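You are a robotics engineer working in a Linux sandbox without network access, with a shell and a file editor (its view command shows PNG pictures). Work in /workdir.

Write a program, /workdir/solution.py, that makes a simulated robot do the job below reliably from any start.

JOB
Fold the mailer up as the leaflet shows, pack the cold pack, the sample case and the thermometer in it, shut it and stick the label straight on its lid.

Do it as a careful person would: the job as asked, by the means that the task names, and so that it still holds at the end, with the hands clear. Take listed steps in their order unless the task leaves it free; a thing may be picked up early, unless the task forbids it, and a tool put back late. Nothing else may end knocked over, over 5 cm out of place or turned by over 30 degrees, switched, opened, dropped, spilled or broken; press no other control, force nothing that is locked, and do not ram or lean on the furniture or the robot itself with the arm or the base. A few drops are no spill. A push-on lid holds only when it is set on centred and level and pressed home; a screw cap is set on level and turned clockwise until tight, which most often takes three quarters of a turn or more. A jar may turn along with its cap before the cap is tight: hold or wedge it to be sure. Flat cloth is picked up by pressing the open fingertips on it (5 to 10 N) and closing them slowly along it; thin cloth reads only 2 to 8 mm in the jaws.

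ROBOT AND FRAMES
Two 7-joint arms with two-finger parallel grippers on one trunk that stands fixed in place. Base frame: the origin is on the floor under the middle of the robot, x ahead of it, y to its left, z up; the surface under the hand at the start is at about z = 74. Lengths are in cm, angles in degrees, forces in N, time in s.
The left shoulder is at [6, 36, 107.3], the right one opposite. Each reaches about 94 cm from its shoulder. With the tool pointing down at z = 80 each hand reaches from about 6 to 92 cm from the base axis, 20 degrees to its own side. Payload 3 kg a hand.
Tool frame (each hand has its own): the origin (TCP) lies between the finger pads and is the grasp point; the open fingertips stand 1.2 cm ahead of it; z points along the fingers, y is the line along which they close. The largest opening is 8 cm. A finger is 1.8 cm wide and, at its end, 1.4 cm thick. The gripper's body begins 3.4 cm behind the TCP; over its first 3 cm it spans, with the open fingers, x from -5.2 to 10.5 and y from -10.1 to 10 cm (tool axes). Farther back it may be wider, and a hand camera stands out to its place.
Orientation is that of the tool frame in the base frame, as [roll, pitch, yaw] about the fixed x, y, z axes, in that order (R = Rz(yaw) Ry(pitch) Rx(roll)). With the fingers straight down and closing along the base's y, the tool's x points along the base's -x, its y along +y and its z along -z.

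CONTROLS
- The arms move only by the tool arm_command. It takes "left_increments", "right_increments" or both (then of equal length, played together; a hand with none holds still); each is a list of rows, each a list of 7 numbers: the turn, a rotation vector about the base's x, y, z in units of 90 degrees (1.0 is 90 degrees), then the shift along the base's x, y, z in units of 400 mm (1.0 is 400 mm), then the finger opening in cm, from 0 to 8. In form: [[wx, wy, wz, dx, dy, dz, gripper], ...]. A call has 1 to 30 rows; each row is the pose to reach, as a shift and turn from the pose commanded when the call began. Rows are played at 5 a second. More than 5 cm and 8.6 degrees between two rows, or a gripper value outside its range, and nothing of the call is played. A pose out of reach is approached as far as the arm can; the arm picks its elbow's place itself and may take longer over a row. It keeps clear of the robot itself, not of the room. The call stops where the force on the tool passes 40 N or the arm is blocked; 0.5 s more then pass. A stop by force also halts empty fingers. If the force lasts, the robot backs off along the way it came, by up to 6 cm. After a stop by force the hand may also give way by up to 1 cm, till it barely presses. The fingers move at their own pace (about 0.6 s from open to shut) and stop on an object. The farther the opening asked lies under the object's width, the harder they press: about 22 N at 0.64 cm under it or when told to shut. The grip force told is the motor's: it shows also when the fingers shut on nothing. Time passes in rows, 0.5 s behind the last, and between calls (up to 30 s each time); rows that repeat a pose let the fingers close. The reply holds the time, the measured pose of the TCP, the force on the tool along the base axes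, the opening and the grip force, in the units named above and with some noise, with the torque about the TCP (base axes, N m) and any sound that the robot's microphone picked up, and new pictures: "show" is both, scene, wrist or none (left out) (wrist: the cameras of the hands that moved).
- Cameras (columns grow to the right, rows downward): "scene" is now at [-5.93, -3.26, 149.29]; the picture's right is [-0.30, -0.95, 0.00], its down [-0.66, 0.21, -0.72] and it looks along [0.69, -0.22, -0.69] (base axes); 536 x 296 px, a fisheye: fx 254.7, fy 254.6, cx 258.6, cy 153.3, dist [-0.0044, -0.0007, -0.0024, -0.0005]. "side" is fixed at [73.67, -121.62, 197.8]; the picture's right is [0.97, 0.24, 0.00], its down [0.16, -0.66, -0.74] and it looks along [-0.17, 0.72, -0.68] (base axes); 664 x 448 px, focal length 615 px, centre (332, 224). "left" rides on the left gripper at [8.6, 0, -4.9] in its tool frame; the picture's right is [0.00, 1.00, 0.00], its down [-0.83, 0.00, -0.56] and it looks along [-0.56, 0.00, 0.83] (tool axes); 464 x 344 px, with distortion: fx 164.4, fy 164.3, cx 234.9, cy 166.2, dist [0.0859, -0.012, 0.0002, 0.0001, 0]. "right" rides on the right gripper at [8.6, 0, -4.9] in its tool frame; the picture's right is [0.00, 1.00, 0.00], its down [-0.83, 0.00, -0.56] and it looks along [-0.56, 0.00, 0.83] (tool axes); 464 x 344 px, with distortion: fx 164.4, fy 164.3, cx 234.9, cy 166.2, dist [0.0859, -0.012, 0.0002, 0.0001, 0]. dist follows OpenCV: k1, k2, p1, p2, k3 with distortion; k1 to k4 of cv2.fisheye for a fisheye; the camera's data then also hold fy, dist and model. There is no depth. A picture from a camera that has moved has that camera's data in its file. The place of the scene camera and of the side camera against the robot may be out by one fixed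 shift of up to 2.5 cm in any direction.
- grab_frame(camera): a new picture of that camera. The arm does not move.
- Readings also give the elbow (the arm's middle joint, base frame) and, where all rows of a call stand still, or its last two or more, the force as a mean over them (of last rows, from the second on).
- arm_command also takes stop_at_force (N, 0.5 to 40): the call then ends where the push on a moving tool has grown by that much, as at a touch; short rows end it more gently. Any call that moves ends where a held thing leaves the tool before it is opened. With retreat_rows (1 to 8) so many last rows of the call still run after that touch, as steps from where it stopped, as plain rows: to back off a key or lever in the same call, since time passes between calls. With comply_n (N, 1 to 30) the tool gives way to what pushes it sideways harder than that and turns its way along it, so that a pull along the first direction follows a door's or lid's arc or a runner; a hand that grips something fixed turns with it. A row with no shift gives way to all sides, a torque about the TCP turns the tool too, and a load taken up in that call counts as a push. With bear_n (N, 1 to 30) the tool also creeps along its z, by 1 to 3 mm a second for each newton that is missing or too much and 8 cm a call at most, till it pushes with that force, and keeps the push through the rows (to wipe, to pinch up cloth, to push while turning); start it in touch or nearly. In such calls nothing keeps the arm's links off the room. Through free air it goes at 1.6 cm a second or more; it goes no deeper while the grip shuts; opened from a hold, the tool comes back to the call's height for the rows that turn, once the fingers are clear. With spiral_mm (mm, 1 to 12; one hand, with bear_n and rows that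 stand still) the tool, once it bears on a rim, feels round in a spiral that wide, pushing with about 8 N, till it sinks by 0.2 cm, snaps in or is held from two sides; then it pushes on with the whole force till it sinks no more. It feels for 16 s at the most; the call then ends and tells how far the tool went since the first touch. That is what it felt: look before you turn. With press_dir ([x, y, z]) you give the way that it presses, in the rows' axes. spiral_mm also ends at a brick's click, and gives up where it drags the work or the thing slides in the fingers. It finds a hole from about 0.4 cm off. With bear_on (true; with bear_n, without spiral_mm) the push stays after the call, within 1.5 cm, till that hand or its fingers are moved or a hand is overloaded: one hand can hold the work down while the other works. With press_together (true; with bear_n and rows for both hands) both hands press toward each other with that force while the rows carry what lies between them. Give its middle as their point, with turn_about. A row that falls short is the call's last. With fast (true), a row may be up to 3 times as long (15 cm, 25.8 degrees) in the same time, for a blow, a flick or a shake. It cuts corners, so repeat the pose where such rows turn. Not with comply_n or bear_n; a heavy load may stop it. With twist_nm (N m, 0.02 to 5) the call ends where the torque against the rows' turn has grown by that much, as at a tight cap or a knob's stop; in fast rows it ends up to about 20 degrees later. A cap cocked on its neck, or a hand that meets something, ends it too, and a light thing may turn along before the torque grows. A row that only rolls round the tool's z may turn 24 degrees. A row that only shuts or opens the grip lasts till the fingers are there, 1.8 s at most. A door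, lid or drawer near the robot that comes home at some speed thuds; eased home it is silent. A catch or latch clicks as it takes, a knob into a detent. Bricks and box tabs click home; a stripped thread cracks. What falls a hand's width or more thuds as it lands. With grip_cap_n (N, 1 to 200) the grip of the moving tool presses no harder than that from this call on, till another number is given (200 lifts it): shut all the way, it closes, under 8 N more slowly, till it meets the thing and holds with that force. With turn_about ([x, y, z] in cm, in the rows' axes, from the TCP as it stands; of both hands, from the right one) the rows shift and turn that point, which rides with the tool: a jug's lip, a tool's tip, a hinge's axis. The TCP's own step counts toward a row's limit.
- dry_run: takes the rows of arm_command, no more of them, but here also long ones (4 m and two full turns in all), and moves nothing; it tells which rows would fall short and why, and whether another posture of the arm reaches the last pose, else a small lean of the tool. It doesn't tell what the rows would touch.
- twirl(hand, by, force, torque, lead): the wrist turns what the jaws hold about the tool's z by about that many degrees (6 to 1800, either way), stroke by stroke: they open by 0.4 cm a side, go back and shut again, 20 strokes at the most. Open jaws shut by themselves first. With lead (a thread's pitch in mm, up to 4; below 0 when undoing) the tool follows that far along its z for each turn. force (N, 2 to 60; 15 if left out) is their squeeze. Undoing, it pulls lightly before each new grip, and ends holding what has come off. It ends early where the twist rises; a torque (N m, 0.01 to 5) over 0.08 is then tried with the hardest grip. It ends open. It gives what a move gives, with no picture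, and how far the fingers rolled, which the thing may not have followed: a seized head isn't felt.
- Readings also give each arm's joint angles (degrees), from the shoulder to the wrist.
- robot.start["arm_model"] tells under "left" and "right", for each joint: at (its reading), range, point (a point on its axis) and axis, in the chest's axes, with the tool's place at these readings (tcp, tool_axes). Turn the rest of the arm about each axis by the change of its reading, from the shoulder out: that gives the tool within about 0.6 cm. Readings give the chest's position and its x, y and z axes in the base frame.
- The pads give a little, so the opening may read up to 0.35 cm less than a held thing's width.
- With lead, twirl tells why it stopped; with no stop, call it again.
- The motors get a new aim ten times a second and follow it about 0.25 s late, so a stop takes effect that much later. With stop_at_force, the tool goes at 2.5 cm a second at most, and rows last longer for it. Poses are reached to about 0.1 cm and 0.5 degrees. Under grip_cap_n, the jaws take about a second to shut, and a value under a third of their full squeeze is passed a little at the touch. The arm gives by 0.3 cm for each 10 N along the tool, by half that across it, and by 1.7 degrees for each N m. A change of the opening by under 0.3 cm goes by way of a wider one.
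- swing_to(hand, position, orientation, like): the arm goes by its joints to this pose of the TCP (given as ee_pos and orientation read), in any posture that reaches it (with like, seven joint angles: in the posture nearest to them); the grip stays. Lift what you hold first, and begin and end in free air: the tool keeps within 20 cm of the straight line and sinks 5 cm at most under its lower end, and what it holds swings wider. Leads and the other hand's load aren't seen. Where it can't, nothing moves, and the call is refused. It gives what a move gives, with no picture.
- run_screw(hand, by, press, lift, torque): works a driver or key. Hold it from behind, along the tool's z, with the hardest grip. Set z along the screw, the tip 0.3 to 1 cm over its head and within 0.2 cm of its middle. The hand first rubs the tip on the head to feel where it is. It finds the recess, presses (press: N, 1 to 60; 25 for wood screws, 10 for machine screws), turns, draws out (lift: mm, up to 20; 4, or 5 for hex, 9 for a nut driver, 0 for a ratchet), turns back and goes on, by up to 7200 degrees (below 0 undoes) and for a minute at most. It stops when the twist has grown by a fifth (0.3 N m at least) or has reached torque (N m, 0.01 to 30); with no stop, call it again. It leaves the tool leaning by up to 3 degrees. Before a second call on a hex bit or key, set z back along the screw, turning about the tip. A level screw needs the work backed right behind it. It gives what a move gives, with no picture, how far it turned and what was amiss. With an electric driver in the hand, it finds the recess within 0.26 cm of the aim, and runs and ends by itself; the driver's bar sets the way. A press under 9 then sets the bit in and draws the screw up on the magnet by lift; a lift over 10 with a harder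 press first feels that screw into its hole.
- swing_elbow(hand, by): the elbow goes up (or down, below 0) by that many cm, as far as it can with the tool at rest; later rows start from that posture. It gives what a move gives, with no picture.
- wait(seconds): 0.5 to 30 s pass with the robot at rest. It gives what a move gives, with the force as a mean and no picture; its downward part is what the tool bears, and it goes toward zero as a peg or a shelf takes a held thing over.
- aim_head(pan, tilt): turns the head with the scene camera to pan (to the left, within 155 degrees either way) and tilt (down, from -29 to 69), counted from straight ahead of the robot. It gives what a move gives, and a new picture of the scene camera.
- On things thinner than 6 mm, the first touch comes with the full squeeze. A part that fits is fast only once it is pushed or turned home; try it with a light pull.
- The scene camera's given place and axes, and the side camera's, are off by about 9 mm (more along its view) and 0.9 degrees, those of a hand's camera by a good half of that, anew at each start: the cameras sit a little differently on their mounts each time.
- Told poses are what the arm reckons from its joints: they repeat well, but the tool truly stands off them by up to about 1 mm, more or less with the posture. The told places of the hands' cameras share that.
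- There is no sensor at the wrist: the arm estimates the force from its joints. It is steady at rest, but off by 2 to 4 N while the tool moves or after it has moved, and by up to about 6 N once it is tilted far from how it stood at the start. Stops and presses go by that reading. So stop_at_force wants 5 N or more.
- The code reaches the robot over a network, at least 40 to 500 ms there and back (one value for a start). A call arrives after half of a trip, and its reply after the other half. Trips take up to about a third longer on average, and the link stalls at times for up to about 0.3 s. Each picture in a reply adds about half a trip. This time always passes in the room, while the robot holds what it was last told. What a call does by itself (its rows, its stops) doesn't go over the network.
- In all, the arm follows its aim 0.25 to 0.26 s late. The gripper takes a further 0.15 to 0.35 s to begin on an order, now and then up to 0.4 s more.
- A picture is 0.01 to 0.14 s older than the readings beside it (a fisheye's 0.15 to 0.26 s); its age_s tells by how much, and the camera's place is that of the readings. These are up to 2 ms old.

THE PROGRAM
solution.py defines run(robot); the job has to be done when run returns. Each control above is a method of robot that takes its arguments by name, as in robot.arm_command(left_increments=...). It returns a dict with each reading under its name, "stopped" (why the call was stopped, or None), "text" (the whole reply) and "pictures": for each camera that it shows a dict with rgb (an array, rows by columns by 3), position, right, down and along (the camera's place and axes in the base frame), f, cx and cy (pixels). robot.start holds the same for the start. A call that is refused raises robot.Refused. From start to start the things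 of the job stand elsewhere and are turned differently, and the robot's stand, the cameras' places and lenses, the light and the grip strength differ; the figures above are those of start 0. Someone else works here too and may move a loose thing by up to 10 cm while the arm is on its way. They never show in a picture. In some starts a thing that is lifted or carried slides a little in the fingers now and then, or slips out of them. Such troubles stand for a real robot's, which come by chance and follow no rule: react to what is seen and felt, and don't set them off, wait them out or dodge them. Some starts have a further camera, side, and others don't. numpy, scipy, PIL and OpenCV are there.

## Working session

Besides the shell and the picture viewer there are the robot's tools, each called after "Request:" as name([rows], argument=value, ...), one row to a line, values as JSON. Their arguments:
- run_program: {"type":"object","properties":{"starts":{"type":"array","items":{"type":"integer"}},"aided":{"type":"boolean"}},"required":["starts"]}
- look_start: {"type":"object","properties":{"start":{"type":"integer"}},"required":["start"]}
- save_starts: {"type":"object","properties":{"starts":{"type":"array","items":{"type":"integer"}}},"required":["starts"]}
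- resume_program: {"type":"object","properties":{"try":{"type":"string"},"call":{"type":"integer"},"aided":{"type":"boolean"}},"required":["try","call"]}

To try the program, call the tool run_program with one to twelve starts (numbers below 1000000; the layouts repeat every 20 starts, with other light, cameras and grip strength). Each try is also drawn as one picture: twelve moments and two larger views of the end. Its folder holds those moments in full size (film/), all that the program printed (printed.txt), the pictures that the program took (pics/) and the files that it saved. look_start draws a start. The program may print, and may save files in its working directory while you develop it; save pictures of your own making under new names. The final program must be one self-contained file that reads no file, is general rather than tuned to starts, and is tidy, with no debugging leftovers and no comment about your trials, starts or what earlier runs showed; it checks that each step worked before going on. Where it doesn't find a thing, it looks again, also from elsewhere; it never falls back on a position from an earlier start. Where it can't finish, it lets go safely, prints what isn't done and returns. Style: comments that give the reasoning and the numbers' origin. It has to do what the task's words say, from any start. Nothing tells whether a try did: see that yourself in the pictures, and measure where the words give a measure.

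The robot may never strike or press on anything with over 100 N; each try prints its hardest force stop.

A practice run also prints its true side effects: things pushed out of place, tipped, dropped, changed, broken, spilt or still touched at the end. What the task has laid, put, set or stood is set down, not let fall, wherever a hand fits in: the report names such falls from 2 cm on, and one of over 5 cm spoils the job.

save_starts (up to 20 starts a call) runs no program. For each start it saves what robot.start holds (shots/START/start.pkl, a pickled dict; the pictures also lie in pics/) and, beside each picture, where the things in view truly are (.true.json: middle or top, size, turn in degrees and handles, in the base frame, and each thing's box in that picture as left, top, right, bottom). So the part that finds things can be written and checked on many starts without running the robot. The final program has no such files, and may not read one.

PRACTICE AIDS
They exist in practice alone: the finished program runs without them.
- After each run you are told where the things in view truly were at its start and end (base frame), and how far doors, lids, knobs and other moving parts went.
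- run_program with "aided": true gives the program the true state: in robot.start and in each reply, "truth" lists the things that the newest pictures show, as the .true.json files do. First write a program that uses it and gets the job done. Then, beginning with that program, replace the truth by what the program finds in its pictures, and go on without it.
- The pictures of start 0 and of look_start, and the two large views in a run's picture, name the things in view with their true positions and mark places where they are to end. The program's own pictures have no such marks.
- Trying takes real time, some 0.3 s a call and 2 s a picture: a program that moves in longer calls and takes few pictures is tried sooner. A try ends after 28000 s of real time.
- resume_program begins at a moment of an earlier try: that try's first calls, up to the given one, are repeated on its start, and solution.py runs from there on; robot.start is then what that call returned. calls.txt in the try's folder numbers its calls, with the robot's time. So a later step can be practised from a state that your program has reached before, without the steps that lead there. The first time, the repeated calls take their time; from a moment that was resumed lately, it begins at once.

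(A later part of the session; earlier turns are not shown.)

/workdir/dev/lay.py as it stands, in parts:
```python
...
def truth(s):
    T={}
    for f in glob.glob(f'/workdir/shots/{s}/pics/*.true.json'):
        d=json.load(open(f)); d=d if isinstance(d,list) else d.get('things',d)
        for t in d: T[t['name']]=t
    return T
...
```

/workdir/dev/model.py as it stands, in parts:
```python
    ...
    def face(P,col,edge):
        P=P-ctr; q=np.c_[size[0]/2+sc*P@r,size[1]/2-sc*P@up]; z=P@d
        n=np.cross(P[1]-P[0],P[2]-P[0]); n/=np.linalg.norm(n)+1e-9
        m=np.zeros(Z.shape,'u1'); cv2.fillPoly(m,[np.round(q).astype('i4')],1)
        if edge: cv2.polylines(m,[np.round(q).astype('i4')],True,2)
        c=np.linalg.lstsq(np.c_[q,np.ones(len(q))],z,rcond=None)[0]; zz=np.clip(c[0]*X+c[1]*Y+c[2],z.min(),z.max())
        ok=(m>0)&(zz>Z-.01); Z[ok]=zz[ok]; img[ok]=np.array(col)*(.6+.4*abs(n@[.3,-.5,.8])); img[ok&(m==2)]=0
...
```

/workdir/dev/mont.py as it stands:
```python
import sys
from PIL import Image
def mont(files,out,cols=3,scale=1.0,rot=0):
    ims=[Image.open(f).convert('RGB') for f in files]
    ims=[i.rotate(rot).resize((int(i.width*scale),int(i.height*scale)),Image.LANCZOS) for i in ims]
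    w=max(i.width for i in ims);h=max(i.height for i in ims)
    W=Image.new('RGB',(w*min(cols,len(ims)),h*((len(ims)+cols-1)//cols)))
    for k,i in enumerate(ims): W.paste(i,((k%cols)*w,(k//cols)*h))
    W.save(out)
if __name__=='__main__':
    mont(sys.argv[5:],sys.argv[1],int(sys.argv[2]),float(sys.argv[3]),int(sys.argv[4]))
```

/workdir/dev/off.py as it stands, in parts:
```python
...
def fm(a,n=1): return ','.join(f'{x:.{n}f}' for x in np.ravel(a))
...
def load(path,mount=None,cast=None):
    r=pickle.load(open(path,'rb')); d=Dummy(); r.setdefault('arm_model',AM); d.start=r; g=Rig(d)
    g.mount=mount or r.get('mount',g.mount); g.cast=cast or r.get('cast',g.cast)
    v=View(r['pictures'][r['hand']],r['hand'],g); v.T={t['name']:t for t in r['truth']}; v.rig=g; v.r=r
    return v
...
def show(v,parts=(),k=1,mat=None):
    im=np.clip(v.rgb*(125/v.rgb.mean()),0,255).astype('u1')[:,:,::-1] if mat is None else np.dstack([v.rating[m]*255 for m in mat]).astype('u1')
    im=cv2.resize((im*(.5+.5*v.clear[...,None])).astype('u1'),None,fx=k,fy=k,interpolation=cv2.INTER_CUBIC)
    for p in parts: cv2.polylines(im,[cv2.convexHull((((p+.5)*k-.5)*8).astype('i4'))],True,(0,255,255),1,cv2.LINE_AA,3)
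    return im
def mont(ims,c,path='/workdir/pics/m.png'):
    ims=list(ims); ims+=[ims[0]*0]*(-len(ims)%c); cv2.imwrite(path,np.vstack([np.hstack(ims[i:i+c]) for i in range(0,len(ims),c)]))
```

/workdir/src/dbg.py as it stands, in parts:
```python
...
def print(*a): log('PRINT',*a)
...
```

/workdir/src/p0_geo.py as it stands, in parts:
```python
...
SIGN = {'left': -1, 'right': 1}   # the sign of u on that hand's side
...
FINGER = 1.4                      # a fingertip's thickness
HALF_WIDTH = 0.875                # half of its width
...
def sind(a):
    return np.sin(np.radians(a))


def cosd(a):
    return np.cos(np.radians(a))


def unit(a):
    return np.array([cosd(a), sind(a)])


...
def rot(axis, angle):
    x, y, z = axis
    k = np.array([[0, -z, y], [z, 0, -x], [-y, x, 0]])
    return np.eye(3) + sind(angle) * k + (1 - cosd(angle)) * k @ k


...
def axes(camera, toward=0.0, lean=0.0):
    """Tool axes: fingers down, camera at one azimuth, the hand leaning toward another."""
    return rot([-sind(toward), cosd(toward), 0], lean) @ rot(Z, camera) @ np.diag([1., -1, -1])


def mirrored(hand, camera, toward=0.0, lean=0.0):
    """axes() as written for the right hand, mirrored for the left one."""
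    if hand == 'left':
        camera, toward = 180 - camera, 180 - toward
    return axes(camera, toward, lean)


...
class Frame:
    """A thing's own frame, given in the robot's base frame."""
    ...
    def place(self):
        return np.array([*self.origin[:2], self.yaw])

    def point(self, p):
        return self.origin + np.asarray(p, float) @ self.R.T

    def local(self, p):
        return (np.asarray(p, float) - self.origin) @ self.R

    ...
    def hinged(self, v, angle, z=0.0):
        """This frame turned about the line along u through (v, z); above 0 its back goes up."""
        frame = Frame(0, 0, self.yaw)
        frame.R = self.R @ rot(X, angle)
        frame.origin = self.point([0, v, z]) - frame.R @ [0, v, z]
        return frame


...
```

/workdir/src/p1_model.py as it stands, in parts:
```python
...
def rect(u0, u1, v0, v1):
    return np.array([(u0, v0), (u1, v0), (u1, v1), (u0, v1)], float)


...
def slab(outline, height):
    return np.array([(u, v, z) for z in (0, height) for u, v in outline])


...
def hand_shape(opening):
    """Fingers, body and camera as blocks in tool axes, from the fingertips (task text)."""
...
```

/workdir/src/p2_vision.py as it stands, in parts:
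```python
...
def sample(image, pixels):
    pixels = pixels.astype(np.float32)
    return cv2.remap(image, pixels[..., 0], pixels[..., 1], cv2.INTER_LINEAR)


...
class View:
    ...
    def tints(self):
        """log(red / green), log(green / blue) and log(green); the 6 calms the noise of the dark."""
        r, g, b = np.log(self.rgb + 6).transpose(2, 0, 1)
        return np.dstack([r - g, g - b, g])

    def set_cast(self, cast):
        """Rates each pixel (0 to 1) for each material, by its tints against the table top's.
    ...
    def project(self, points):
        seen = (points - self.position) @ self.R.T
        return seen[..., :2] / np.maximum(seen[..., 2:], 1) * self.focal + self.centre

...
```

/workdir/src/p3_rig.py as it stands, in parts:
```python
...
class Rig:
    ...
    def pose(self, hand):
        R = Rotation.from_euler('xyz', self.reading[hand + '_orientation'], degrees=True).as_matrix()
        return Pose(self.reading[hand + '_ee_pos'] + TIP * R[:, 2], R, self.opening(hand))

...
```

View /workdir/pics/lay.png

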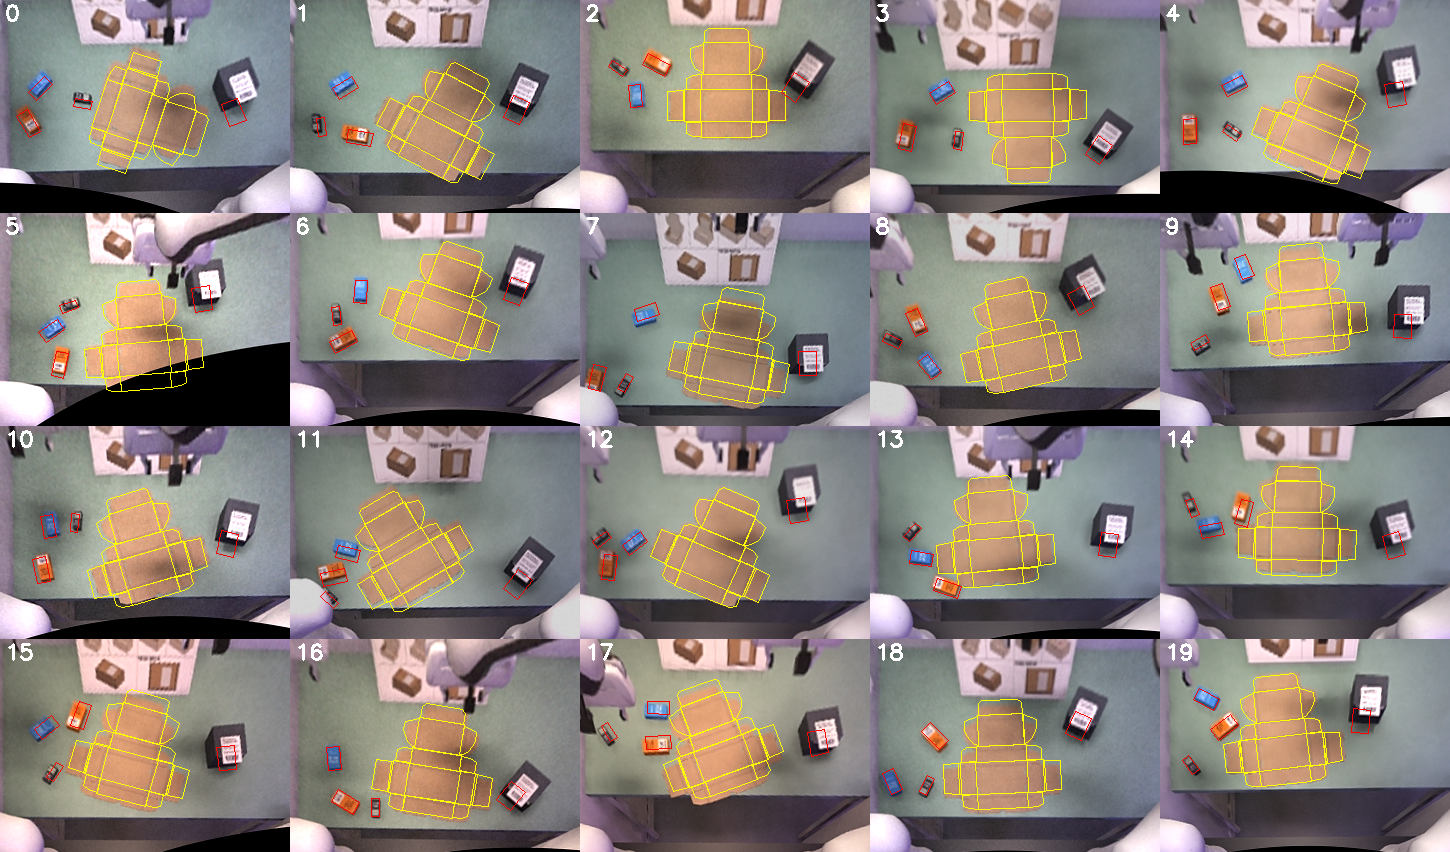

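```bash
cd /workdir; cat dev/e9.py dev/e10.py dev/e11.py; cat dev/lay.py dev/t8.py dev/last.sh dev/lg.sh; ls runs | tail -30 | tr '\n' ' '; ls pics
```

```text
def run(robot):
    g=Rig(robot); g.look('start','right','side'); F=g.mailer()
    AL=hand_axes(-90,0,18); AR=hand_axes(0,-20,0); U=5.
    def P(th,r=5.,side=0):
        A=hand_axes(0,-20,side)
        if th<=90:
            e=np.array([U,-6.4-6.15*cosd(th)-.15*sind(th),.15+6.15*sind(th)-.15*cosd(th)])
            return F.pose(e-A@[0,-1.4,-1],A)
        return F.pose([U,-6.4-r*cosd(th)-.15*sind(th)-1.4,.15+r*sind(th)-.15*cosd(th)+low(A)],A)
    g.move(left=[F.pose([-20,2,15],AL),F.pose([-5,2,12],AL),F.pose([-5,2,low(AL)+.7],AL)],right=[F.pose([U,-15,10],AR),F.pose([U,-14.3,.9],AR)])
    g.touch('left',1.2,12); g.say('hold',F)
    a=20
    for b in (100,120,135,142):
        g.move(right=[P(t) for t in np.linspace(a,b,12)],step=1); g.say(b,F); g.look('peak','right'); F=g.mailer()
        a=b-80
        g.move(right=[P(t) for t in np.linspace(b,a,8)]); g.look('rest','right')
    g.look('end','side')
def run(robot):
    g=Rig(robot)
    front_wall(g,g.mailer())
    if ang(g,'front wall')<20: return
    back_wall(g,g.mailer()); F=g.mailer()
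    g.swing('left',F.pose([-20,-5,15],axes(225,225,10)))
    ear(g,g.mailer(),'left',-1,80)
    ear(g,g.mailer(),'left',1,66)
    g.look('end','side')
def run(robot):
    g=Rig(robot); g.look('start','right')
    p,R,o=g.cmd['right']; g.move(left=(g.cmd['left'][0]+[0,10,5],)+g.cmd['left'][1:])
    g.move(right=[(p+[0,0,.4],R,0),(p+[0,6,.4],R,0),(p+[0,6,0],R,0)],step=.6); g.look('moved','right')
    hand_over(g,g.mailer(),'left',80)
    tilt_fw(g,g.mailer(),'left',70); g.look('tilt','left')
    ear2(g,g.mailer(),'right',-1,70)
    ear2(g,g.mailer(),'right',1,62)
    outer(g,g.mailer(),'right')
    roll(g,g.mailer(),'right')
import json,glob,numpy as np,cv2
import model as M
def truth(s):
    T={}
    for f in glob.glob(f'/workdir/shots/{s}/pics/*.true.json'):
        d=json.load(open(f)); d=d if isinstance(d,list) else d.get('things',d)
        for t in d: T[t['name']]=t
    return T
if __name__=='__main__':
    import cam
    ims=[]
    for s in range(20):
        f=sorted(glob.glob(f'/workdir/shots/{s}/pics/*scene.png'))[0]
        im=cam.ortho(cam.load(f),(0,0),-90,(-56,60),(10,95),74,.4)[:,:,::-1].copy()
        im=np.clip(im*(130/im.mean()),0,255).astype('u1')
        px=lambda P:np.round(np.c_[(56-P[:,1])/.4,(95-P[:,0])/.4]).astype('i4')
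        T=truth(s)
        for n,t in T.items():
            if n in('cold pack','sample case','thermometer','label','mailer'):
                a=np.radians(t['yaw']); R=np.array([[np.cos(a),-np.sin(a)],[np.sin(a),np.cos(a)]]); c=np.array(t['centre'][:2])
                polys=[np.array(p[3]) for p in M.PAN.values()] if n=='mailer' else [np.array([(-1,-1),(1,-1),(1,1),(-1,1)])*np.array(t['size'][:2])/2]
                for p in polys: cv2.polylines(im,[px(p@R.T+c)],True,(0,255,255) if n=='mailer' else (0,0,255))
        cv2.putText(im,str(s),(5,20),0,.7,(255,255,255),2); ims.append(im)
    cv2.imwrite('/workdir/pics/lay.png',np.vstack([np.hstack(ims[i:i+5]) for i in range(0,20,5)]))
from off import *
ims=[]
for run in sys.argv[1:]:
    V=[load(f'/workdir/runs/{run}/k{k:03d}.pkl') for k in (1,2,3,4,6,7,8,9)]
    for vs in (V[:4],V[4:]):
        v=vs[0]; P=np.array([[(x,y,74) for x in range(40,66)] for y in range(-30,46)])
        t=sample(v.tints(),v.project(P)).reshape(-1,3); t=t[(t[:,0]<.08)&(t[:,0]>-.25)&(t[:,1]>-.1)]; cast=np.median(t,0)
        for w in vs: w.set_cast(cast)
        sh=mailer_shape({}); t0=time.time()
        pl=search(v,'card',sh,around(np.array([45,0,0]),15,5,range(0,360,20))); t1=time.time()
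        def draw(x):
            for w in vs: w.set_mount(x[4:])
            return [w.pixels(sh,Frame(*x[:4])) for w in vs]
        x=np.r_[pl,74,np.zeros(6)]
        x,share=fit_outline(vs,'card',draw,x,np.array([3,3,5,.3,.5,.5,.5,.6,.6,.6]),(12,9,6,4,3))
        print(run,v.hand,fm(cast,2),'|',fm(pl),'|',fm(x,2),'|',fm(tf(v).place()),round(share,2),round(t1-t0,1),round(time.time()-t1,1))
        D=draw(x)
    if not ims:
        ims=[show(V[6],D[2],2),show(V[4],[],2,('cold pack','paper','card'))]
        F=Frame(*x[:4]); U,W=np.meshgrid(np.arange(0,25,.04),np.arange(32,-14,-.04))
        acc=0;n=0
        for w in V[4:]:
          for s in(1,-1):
            px=w.project(F.point(np.dstack([s*U,W,U*0+.25]))); c=sample(w.clear,px)[...,None]; acc=acc+sample(w.rgb,px)*c; n=n+c
        o=np.clip(acc/(n+1e-3)*1.4,0,255).astype('u1')[:,:,::-1].copy()
        for p in PANELS.values():
            for q in p[3]: cv2.circle(o,(int(q[0]/.04),int((32-q[1])/.04)),2,(255,0,0),-1)
        cv2.imwrite('/workdir/pics/m2.png',np.rot90(o))
mont(ims,2)
#!/bin/bash
cd /workdir; ls -d runs/* | sort -t/ -k2 -n | tail -${1:-1} | head -1
#!/bin/bash
# log of last run without the side-wall angles
cd /workdir; sed -E 's/ [LR](BE|FE|IW|OW|WT)=[-0-9.]+//g' $(dev/last.sh $1)/log.txt | cut -c1-250
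016_start18 017_start18 018_start18 019_start18 020_start18 021_start18 022_start18 023_start14 024_start14 025_start14 026_start14 027_start14 028_start14 029_start14 030_start14 031_start14 032_start14 033_start14 034_start14 035_start14 036_start14 037_start14 038_start14 039_start14 040_start14 041_start14 042_start14 043_start14 044_start20 044_start23 all0.png
all1.png
lay.png
m.png
m2.png
s0.png
s1.png
s2.png
s3.png
s4.png
s5.png
s6.png
s7.png
s8.png
s9.png
```

```bash
cd /workdir/dev; cat > t11.py <<'E'
from off import *
ims=[]
GX,GY=np.meshgrid(np.arange(100,10,-1.),np.arange(65,-60,-1.),indexing='ij'); G=np.dstack([GX,GY,0*GX+74])
for run in sys.argv[1:]:
    V=[load(f'/workdir/runs/{run}/k{k:03d}.pkl') for k in range(1,11)]
    for vs in (V[:5],V[5:]):
        v=vs[0]; P=np.array([[(x,y,74) for x in range(40,66)] for y in range(-30,46)])
        t=sample(v.tints(),v.project(P)).reshape(-1,3); t=t[(t[:,0]<.08)&(t[:,0]>-.25)&(t[:,1]>-.1)]; cast=np.median(t,0)
        for w in vs: w.set_cast(cast)
    m=np.max([sample(v.rating['table']*v.clear,v.project(G)) for v in V],0)
    ims+=[show(V[0]),show(V[9]),cv2.resize(np.dstack([m*255]*3).astype('u1'),(464,344),interpolation=0)]
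mont(ims,3)
E
python t11.py 044_start20 044_start23
```

```text
(no output)
```

View /workdir/pics/m.png

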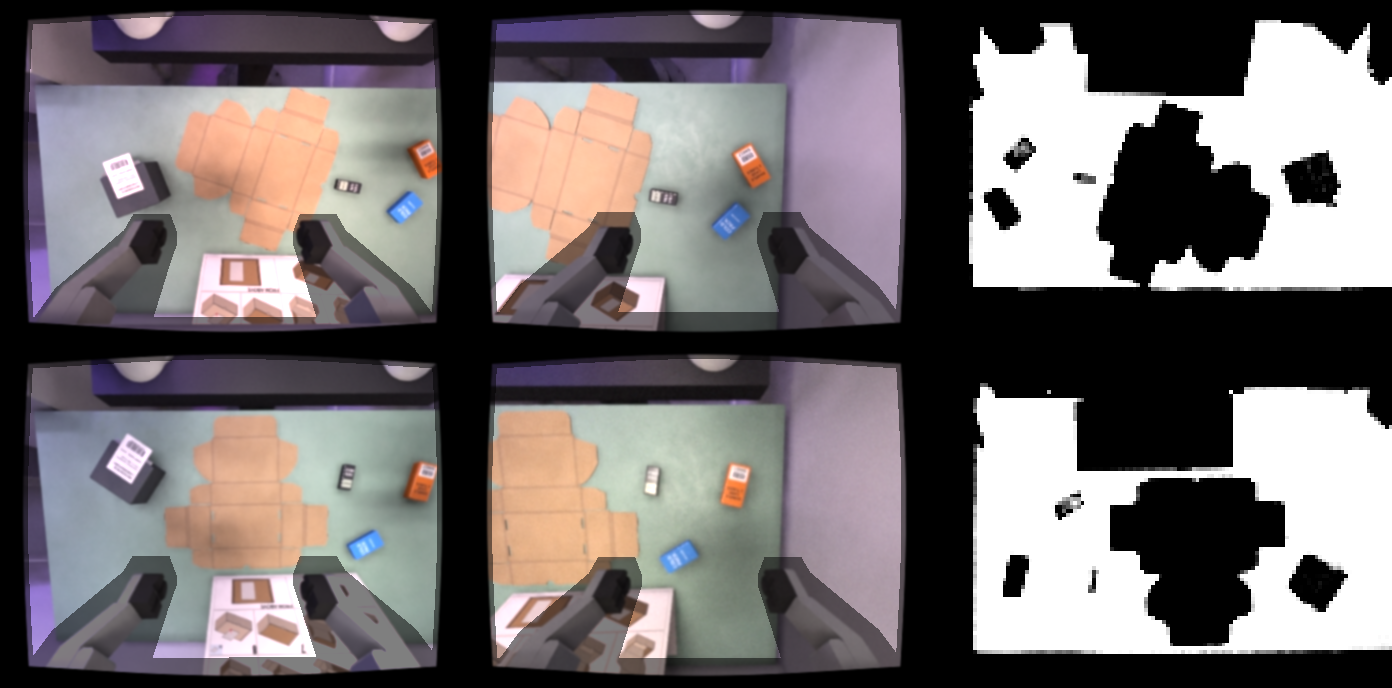

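```bash
cd /workdir; cat > src/p5_poses.py <<'E'


# ------------------------------------------------------------------ where the hands meet the card
# Fingertips and card grip each other too well to slide, so each pose follows one spot of a panel
# round its crease. The hands' turns and leans keep their wide bodies off the lid and each other.

def front_pose(box, side, angle, grip=0, height=3.55):
    """Pinching the front wall near one end, where it leaves room for the other hand."""
    return box.pose([7 * SIGN[side], -HALF_DEPTH - height * cosd(angle), CARD / 2 + height * sind(angle)],
                    rot(X, 90 - angle) @ mirrored(side, 0, 0, 8), grip)


def side_pose(box, hand, grip=0, back=0):
    """Pinching a locked side wall, ahead of where the lid's wing comes down."""
    R = axes(-90, -90, 10)
    return box.pose([9.97 * SIGN[hand], -3.6, 4.4] - back * R[:, 2], R, grip)


# (wall, is it upright): the opening, then rows of the ear's angle and the hand's axes there.
# Opened wide, one finger pushes while the hand's body stays away from the lid.
EAR_HANDS = {
    ('front', False): (0, [(0, -20, -40, 18), (40, -20, -20, 16), (90, -20, 0, 10), (130, -20, 0, 8)]),
    ('back', False): (8, [(40, -52, -45, 23), (90, -62, -45, 23), (130, -75, -45, 20)]),
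    ('front', True): (8, [(40, -70, -20, 14), (90, -75, -10, 12), (130, -85, 20, 10), (170, -85, 50, 12)]),
    ('back', True): (8, [(40, -52, -45, 23), (90, -62, -50, 23), (130, -80, -65, 24), (170, -102, -78, 24)])}


def ear_pose(box, hand, wall, slope, angle, gap=0, out=0, up=0):
    """A finger behind an ear, 4.6 cm from its crease, on a wall that stands at this slope."""
    s, end, upright = SIGN[hand], 1 if wall == 'back' else -1, slope > 80
    grip, table = EAR_HANDS[wall, upright]
    angles, *columns = zip(*table)
    R = mirrored(hand, *(np.interp(angle, angles, column) for column in columns))
    height = 3.55
    if wall == 'back' and not upright:   # that wall leans far back, and gives way to the push
        slope -= np.interp(angle, [110, 170], [0, 9])
        height = np.interp(angle, [0, 40, 90], [4.7, 3.9, 3.5])
    inward = np.array([0, -end * sind(slope), cosd(slope)])
    normal, along = inward * cosd(angle) - s * X * sind(angle), s * X * cosd(angle) + inward * sind(angle)
    half = FINGER / 2 if grip else FINGER
    stand_off = (slab(rect(-HALF_WIDTH, HALF_WIDTH, -half, half), -1.7) @ R.T @ normal).max()
    crease = [(10 + out) * s, end * (HALF_DEPTH + height * cosd(slope)), CARD / 2 + up + height * sind(slope)]
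    finger = crease + 4.6 * along - (stand_off + CARD / 2 + gap) * normal
    return box.pose(finger - s * (grip / 2 + FINGER - half) * R[:, 1], R, grip)


def both_ears_pose(box, hand, slope, up=0):
    """A fingertip on the cut corner of each of two ears that are folded in by 68 degrees."""
    inward, height = 4.75 * sind(68), 5.25
    return box.pose([SIGN[hand] * (10 + 4.75 * cosd(68)), height * cosd(slope) + inward * (1 - sind(slope)),
                     CARD / 2 + height * sind(slope) + inward * cosd(slope) + up],
                    mirrored(hand, -14, 0, 30), 1.2)


def flap_point(outer, inner, along):
    """(u, z) on the outside of a side's inner wall, with its two walls at these slopes."""
    crease = [10.3, CARD / 2] + 6.33 * unit(outer) + 0.67 * unit((outer + inner) / 2)
    return crease + along * unit(inner) + CARD / 2 * unit(inner - 90)


def scoop_pose(box, hand, outer, inner, out=0, up=0, v=-4.5, overlap=1.7):
    """The end of a side flap lying on the pad of the lower finger of a leaning, open hand."""
    lean = 35
    u, z = flap_point(outer, inner, 6.3) - overlap * unit(max(inner, 90 - lean)) - 4 * unit(-lean)
    return box.pose([(u + out) * SIGN[hand], v, z + up], mirrored(hand, -90, 0, lean), 8)


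def roll_pose(box, hand, outer, inner, lean, along, out=0, up=0):
    """One finger rolls the inner wall over; from half way on the other one backs the outer wall."""
    over = flap_point(outer, inner, along - FINGER)
    grip = 4 if inner < 160 else (10.45 - over[0]) / cosd(lean)
    if inner < 90 - lean:      # the flap's end lies on the finger's back
        pad = flap_point(outer, inner, 6.2) - (6.2 - along) * unit(90 - lean) + FINGER * unit(-lean)
    elif inner < 180 - lean:   # the tip's outer edge pushes
        pad = flap_point(outer, inner, along) + FINGER * unit(-lean)
    else:                      # its inner edge pushes
        pad = over
    u, z = pad + grip / 2 * unit(-lean)
    return box.pose([(u + out) * SIGN[hand], 0, z + up], mirrored(hand, -90, 0, lean), grip)


# The slopes of the outer and inner wall, the hand's lean and the fingertip's place on the wall.
ROLL = [(45, 65, 30, 4.8), (55, 90, 35, 4.4), (75, 120, 35, 4.4), (88, 145, 35, 4.4), (90, 165, 35, 4.4),
        (90, 180, 35, 4.4), (90, 200, 28, 4.4), (90, 215, 12, 5), (90, 225, 4, 5.5), (90, 238, 0, 5.7)]


def lid_edge_pose(box, hand, u, v, grip):
    """A nearly level hand astride the side of the open lid; v counts from the lid's plane."""
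    return box.hinged(HALF_DEPTH, -2).pose([u * SIGN[hand], HALF_DEPTH + v, 13.25],
                                           mirrored(hand, 180, 0, 76), grip)


def wing_pose(box, hand, angle, gap=0, out=0):
    """The front finger pushes a wing round; past 90 degrees the other one backs the lid."""
    lever = 4.5 if angle <= 90 else 3.1
    u, v = [9.37, 0] + lever * unit(-angle) + CARD / 2 * unit(90 - angle)
    pad = v + gap + FINGER * (angle <= 90) - np.interp(angle, [0, 15, 90], [0, 1.1, 0])
    grip = 4 if angle <= 90 else 0.5 - pad
    return lid_edge_pose(box, hand, u + out, pad + grip / 2, grip)


def tuck_point(lid, tuck, along, off=0):
    """(v, z) on the tuck, with the lid open by one angle and the tuck folded by the other."""
    return [6.62, 6.45] + LID * unit(180 - lid) + along * unit(180 - lid + tuck) + off * unit(90 - lid + tuck)


def tuck_pinch_pose(box, lid, tuck, grip=0, along=1.7):
    return box.pose([5, *tuck_point(lid, tuck, along)], rot(X, 90 - lid + tuck) @ axes(0), grip)


def tuck_push_pose(box, lid, tuck, gap=0):
    """The back of the left hand's finger on the tuck: first on its edge, then on its face."""
    slope = lid - tuck
    forward, outward = np.interp(slope, [-80, -20], [14, 0]), np.interp(slope, [-45, -10], [20, 0])
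    if slope > 0:
        v, z = tuck_point(lid, tuck, TUCK, CARD / 2) + [0.45, gap]
    else:
        v, z = tuck_point(lid, tuck, 4, CARD / 2 + gap) - FINGER * unit(forward)
    return box.pose([0, v, z + HALF_WIDTH * sind(outward)], rot(X, forward) @ axes(180, 180, outward))
E
cd dev; cat > t12.py <<'E'
from off import *
from lay import truth
F=Frame(0,0,0,0); h='right'
def cloud(p):
    P=[]
    for b in hand_shape(p.grip)+[slab(np.array([4.8*unit(a) for a in range(0,360,30)]),16)-30*Z]:
        P+=[a+k*(c-a) for a in b for c in b for k in (0,.25,.5)]
    return p.tip+np.array(P)@p.R.T
ops={'fear':[ear_pose(F,h,'front',70,t,g) for t in range(0,171,10) for g in(0,1)],
'bear':[ear_pose(F,h,'back',60,t) for t in range(0,171,10)]+[ear_pose(F,h,'back',60,0,1.3,5,5),ear_pose(F,h,'back',60,0,1.3,2.5,.6),ear_pose(F,h,'back',60,0,1,7,11)],
'both':[both_ears_pose(F,h,t) for t in(60,90)],
'earup':[ear_pose(F,h,w,88,t,.5) for w in('front','back') for t in range(55,171,10)]+[ear_pose(F,h,w,88,55,.5,4,4) for w in('front','back')],
'scoop':[scoop_pose(F,h,0,0,2.6,6,-3.8),scoop_pose(F,h,0,0,1,3.3,-3.8),scoop_pose(F,h,13,17),scoop_pose(F,h,25,45),scoop_pose(F,h,35,40,3)],
'roll':[roll_pose(F,h,40,45,25,4.8,2)]+[roll_pose(F,h,*s) for s in ROLL],
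'wing':[wing_pose(F,h,0,1.2,3),wing_pose(F,h,0,-4,3)]}
for n,ps in ops.items():
    P=np.vstack([cloud(p) for p in ps]); L=P[P[:,2]<8.2]
    print(n,'umax',fm(P[:,0].max()),'low:',' '.join(f'v{v}:{L[abs(L[:,1]-v)<2,0].max():.0f}' for v in range(-20,22,4) if (abs(L[:,1]-v)<2).any()))
for s in range(20):
    T=truth(s); L=Frame(*T['label']['centre'][:2],T['label']['yaw']); c=L.point(slab(FEEDER,0))[:4,:2]; c=c[np.argsort(-c[:,1])[:2]]
    out=[]
    for n in ITEMS:
        if n not in T: out.append('?'); continue
        I=Frame(*T[n]['centre'][:2],T[n]['yaw']); w=ITEMS[n][0]/2
        f=I.point([(a*b,c2,0) for a in(-1,1) for b in(w+.7,w+2.1) for c2 in(-.9,.9)])
        d=min(np.linalg.norm(np.maximum(abs(Frame(*T[m]['centre'][:2],T[m]['yaw']).local(f))[:,:2]-np.array(ITEMS[m][:2])/2,0),axis=1).min() for m in ITEMS if m!=n and m in T)
        out.append(f"{fm(I.place(),0)}"+(f' gap{d:.1f}' if d<1.5 else ''))
    print(s,'M',fm([*T['mailer']['centre'][:2],T['mailer']['yaw']],0),'feeder',fm(c[0],0),fm(c[1],0),'|',' | '.join(out))
E
python t12.py; python mont.py ../pics/m.png 2 1 0 ../shots/3/pics/*side.png ../shots/7/pics/*side.png ../shots/11/pics/*side.png 2>&1 | tail -1; ls ../shots/*/pics/*side.png | cut -d/ -f3 | tr '\n' ' '
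```

```text
fear umax 29.3 low: v-20:16 v-16:27 v-12:28 v-8:28 v-4:21 v0:22 v4:21
bear umax 39.0 low: v-8:19 v-4:26 v0:29 v4:32 v8:30 v12:29 v16:33 v20:31
both umax 30.8 low: v-4:26 v0:26 v4:26 v8:18
earup umax 36.0 low: v-12:25 v-8:25 v-4:30 v0:30 v4:29 v8:29 v12:28
scoop umax 43.1 low: v-8:35 v-4:35 v0:35
roll umax 41.7 low: v-4:22 v0:36 v4:36
wing umax 47.1 low: 
0 M 50,4,162 feeder 57,-28 46,-33 | 60,40,-135 | 46,45,-59 | 54,23,170
1 M 40,-2,-118 feeder 51,-28 62,-33 | 60,34,33 | 40,28,-10 | 44,44,95
2 M 53,-2,-90 feeder 62,-24 71,-30 | 57,34,95 | 69,26,-29 | 68,41,145
3 M 53,-7,91 feeder 37,-29 47,-36 | 58,27,-149 | 40,41,-103 | 39,21,-99
4 M 38,-4,-112 feeder 66,-30 54,-32 | 61,26,-154 | 43,44,91 | 42,27,145
5 M 37,-1,-85 feeder 69,-17 58,-19 | 48,36,-144 | 34,32,-101 | 58,29,-161
6 M 52,-4,-109 feeder 64,-28 75,-32 | 64,28,-93 | 44,35,-151 | 54,38,-82
7 M 34,-4,-101 feeder 44,-29 32,-29 | 56,30,17 | 29,49,-103 | 27,38,59
8 M 38,-4,-78 feeder 66,-18 55,-24 | 34,32,127 | 51,38,-67 | 44,47,-26
9 M 52,-3,-85 feeder 48,-35 60,-35 | 74,22,-68 | 62,32,-71 | 43,40,-149
10 M 38,-3,-74 feeder 47,-29 59,-31 | 55,37,100 | 38,40,101 | 56,26,-95
11 M 38,6,-60 feeder 34,-29 43,-36 | 44,33,166 | 35,39,-167 | 26,40,-44
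12 M 39,4,-113 feeder 70,-23 58,-25 | 48,34,38 | 39,44,85 | 50,47,38
13 M 44,6,-85 feeder 46,-33 58,-34 | 42,36,172 | 30,25,161 | 53,39,-133
14 M 48,1,-91 feeder 55,-29 43,-32 | 53,35,-168 | 60,22,-105 | 62,43,110
15 M 43,4,-105 feeder 56,-28 45,-29 | 60,37,39 | 65,24,-110 | 42,34,-122
16 M 38,-1,-99 feeder 34,-26 44,-34 | 47,39,95 | 30,34,149 | 28,22,90
17 M 48,-1,-70 feeder 62,-31 50,-34 | 68,25,178 | 54,25,3 | 58,44,-56
18 M 40,3,-88 feeder 61,-21 71,-26 | 38,47,113 | 56,30,134 | 37,34,62
19 M 50,7,-84 feeder 61,-18 72,-19 | 71,38,-28 | 60,30,37 | 45,44,-53
0 1 10 11 12 13 14 15 16 17 18 19 2 3 4 5 6 7 8 9 
```

View /workdir/shots/3/pics/000_side.png

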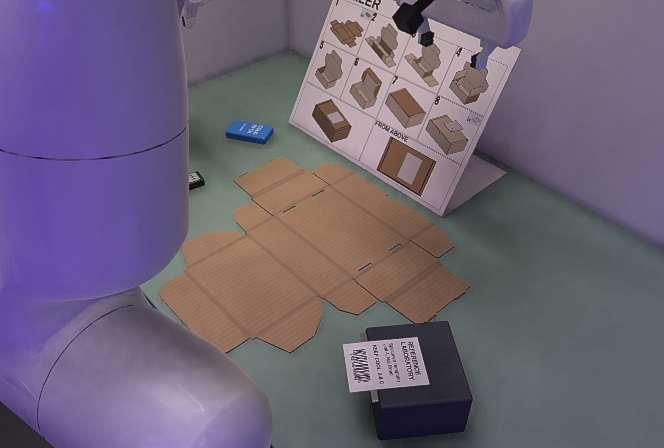

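```bash
cd /workdir; ls src; grep -E 'label|^\[' runs/042_start14/log.txt | cut -c1-200 | tail -8; ls runs/042_start14 runs/043_start14 | tr '\n' ' ' | cut -c1-900
```

```text
am.py
dbg.py
p0_geo.py
p1_model.py
p2_vision.py
p3_rig.py
p5_poses.py
x1.py
[peel] t=549.1 M [49.1, -4.6, 74.1] -95.0 0 BW=91.2 FW=84.0 LIW=97.0 LWT=82.2 L=90.1 RFE=89.6 ROW=89.6 RWT=80.2 TF=89.2
   label {'centre': [47.9, -37.1, 83.2], 'size': [7.0, 9.5, 0.0], 'yaw': -74.0, 'tilt': 21, 'foot_top_z': [81.5, 84.8]}
[peel] t=552.0 M [49.1, -4.6, 74.1] -95.0 0 BW=91.2 FW=84.0 LIW=97.0 LWT=82.2 L=90.1 RFE=89.6 ROW=89.6 RWT=80.2 TF=89.2
   label {'centre': [48.2, -37.1, 84.2], 'size': [7.0, 9.5, 0.0], 'yaw': -74.0, 'tilt': 34, 'foot_top_z': [81.5, 86.8]}
[peel] t=555.6 M None None None BW=91.2 FW=84.0 LIW=97.0 LWT=82.2 L=90.1 RFE=89.6 ROW=89.6 RWT=80.2 TF=89.2
   label {'centre': [47.6, -37.2, 86.3], 'size': [7.0, 9.5, 0.0], 'yaw': -74.0, 'tilt': 49, 'foot_top_z': [82.8, 89.8]}
[free] t=557.2 M [49.1, -4.6, 74.1] -95.0 0 BW=91.2 FW=84.0 LFE=89.9 LIW=97.0 LWT=82.2 L=90.1 RFE=89.6 ROW=89.6 RWT=80.2 TF=89.2
   label {'centre': [47.6, -37.2, 89.3], 'size': [7.0, 9.5, 0.0], 'yaw': -74.0, 'tilt': 48, 'foot_top_z': [85.8, 92.8]}
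runs/042_start14: calls.txt film film.png log.txt pics printed.txt solution.py v01_start_scene.png v02_start_side.png v03_at_right.png v04_at_left.png v05_half_right.png v06_half_left.png v07_shut_right.png v08_shut_left.png v09_peel_right.png v10_peel_left.png v11_peel_right.png v12_peel_left.png v13_peel_right.png v14_peel_left.png v15_peel_right.png v16_peel_left.png v17_free_right.png v18_free_left.png v19_free_side.png  runs/043_start14: calls.txt film film.png log.txt pics printed.txt solution.py v01_start_scene.png v02_start_side.png v03_hover_left.png v04_hover_side.png v05_lay_left.png v06_lay_left.png v07_lay_left.png v08_lay_left.png v09_lay_left.png v10_open_left.png v11_back_left.png v12_back_left.png v13_back_left.png v14_press_left.png v15_press_left.png v16_press_left.png v17_press_left.png v18_end_left.png v19_end_right.png 
```

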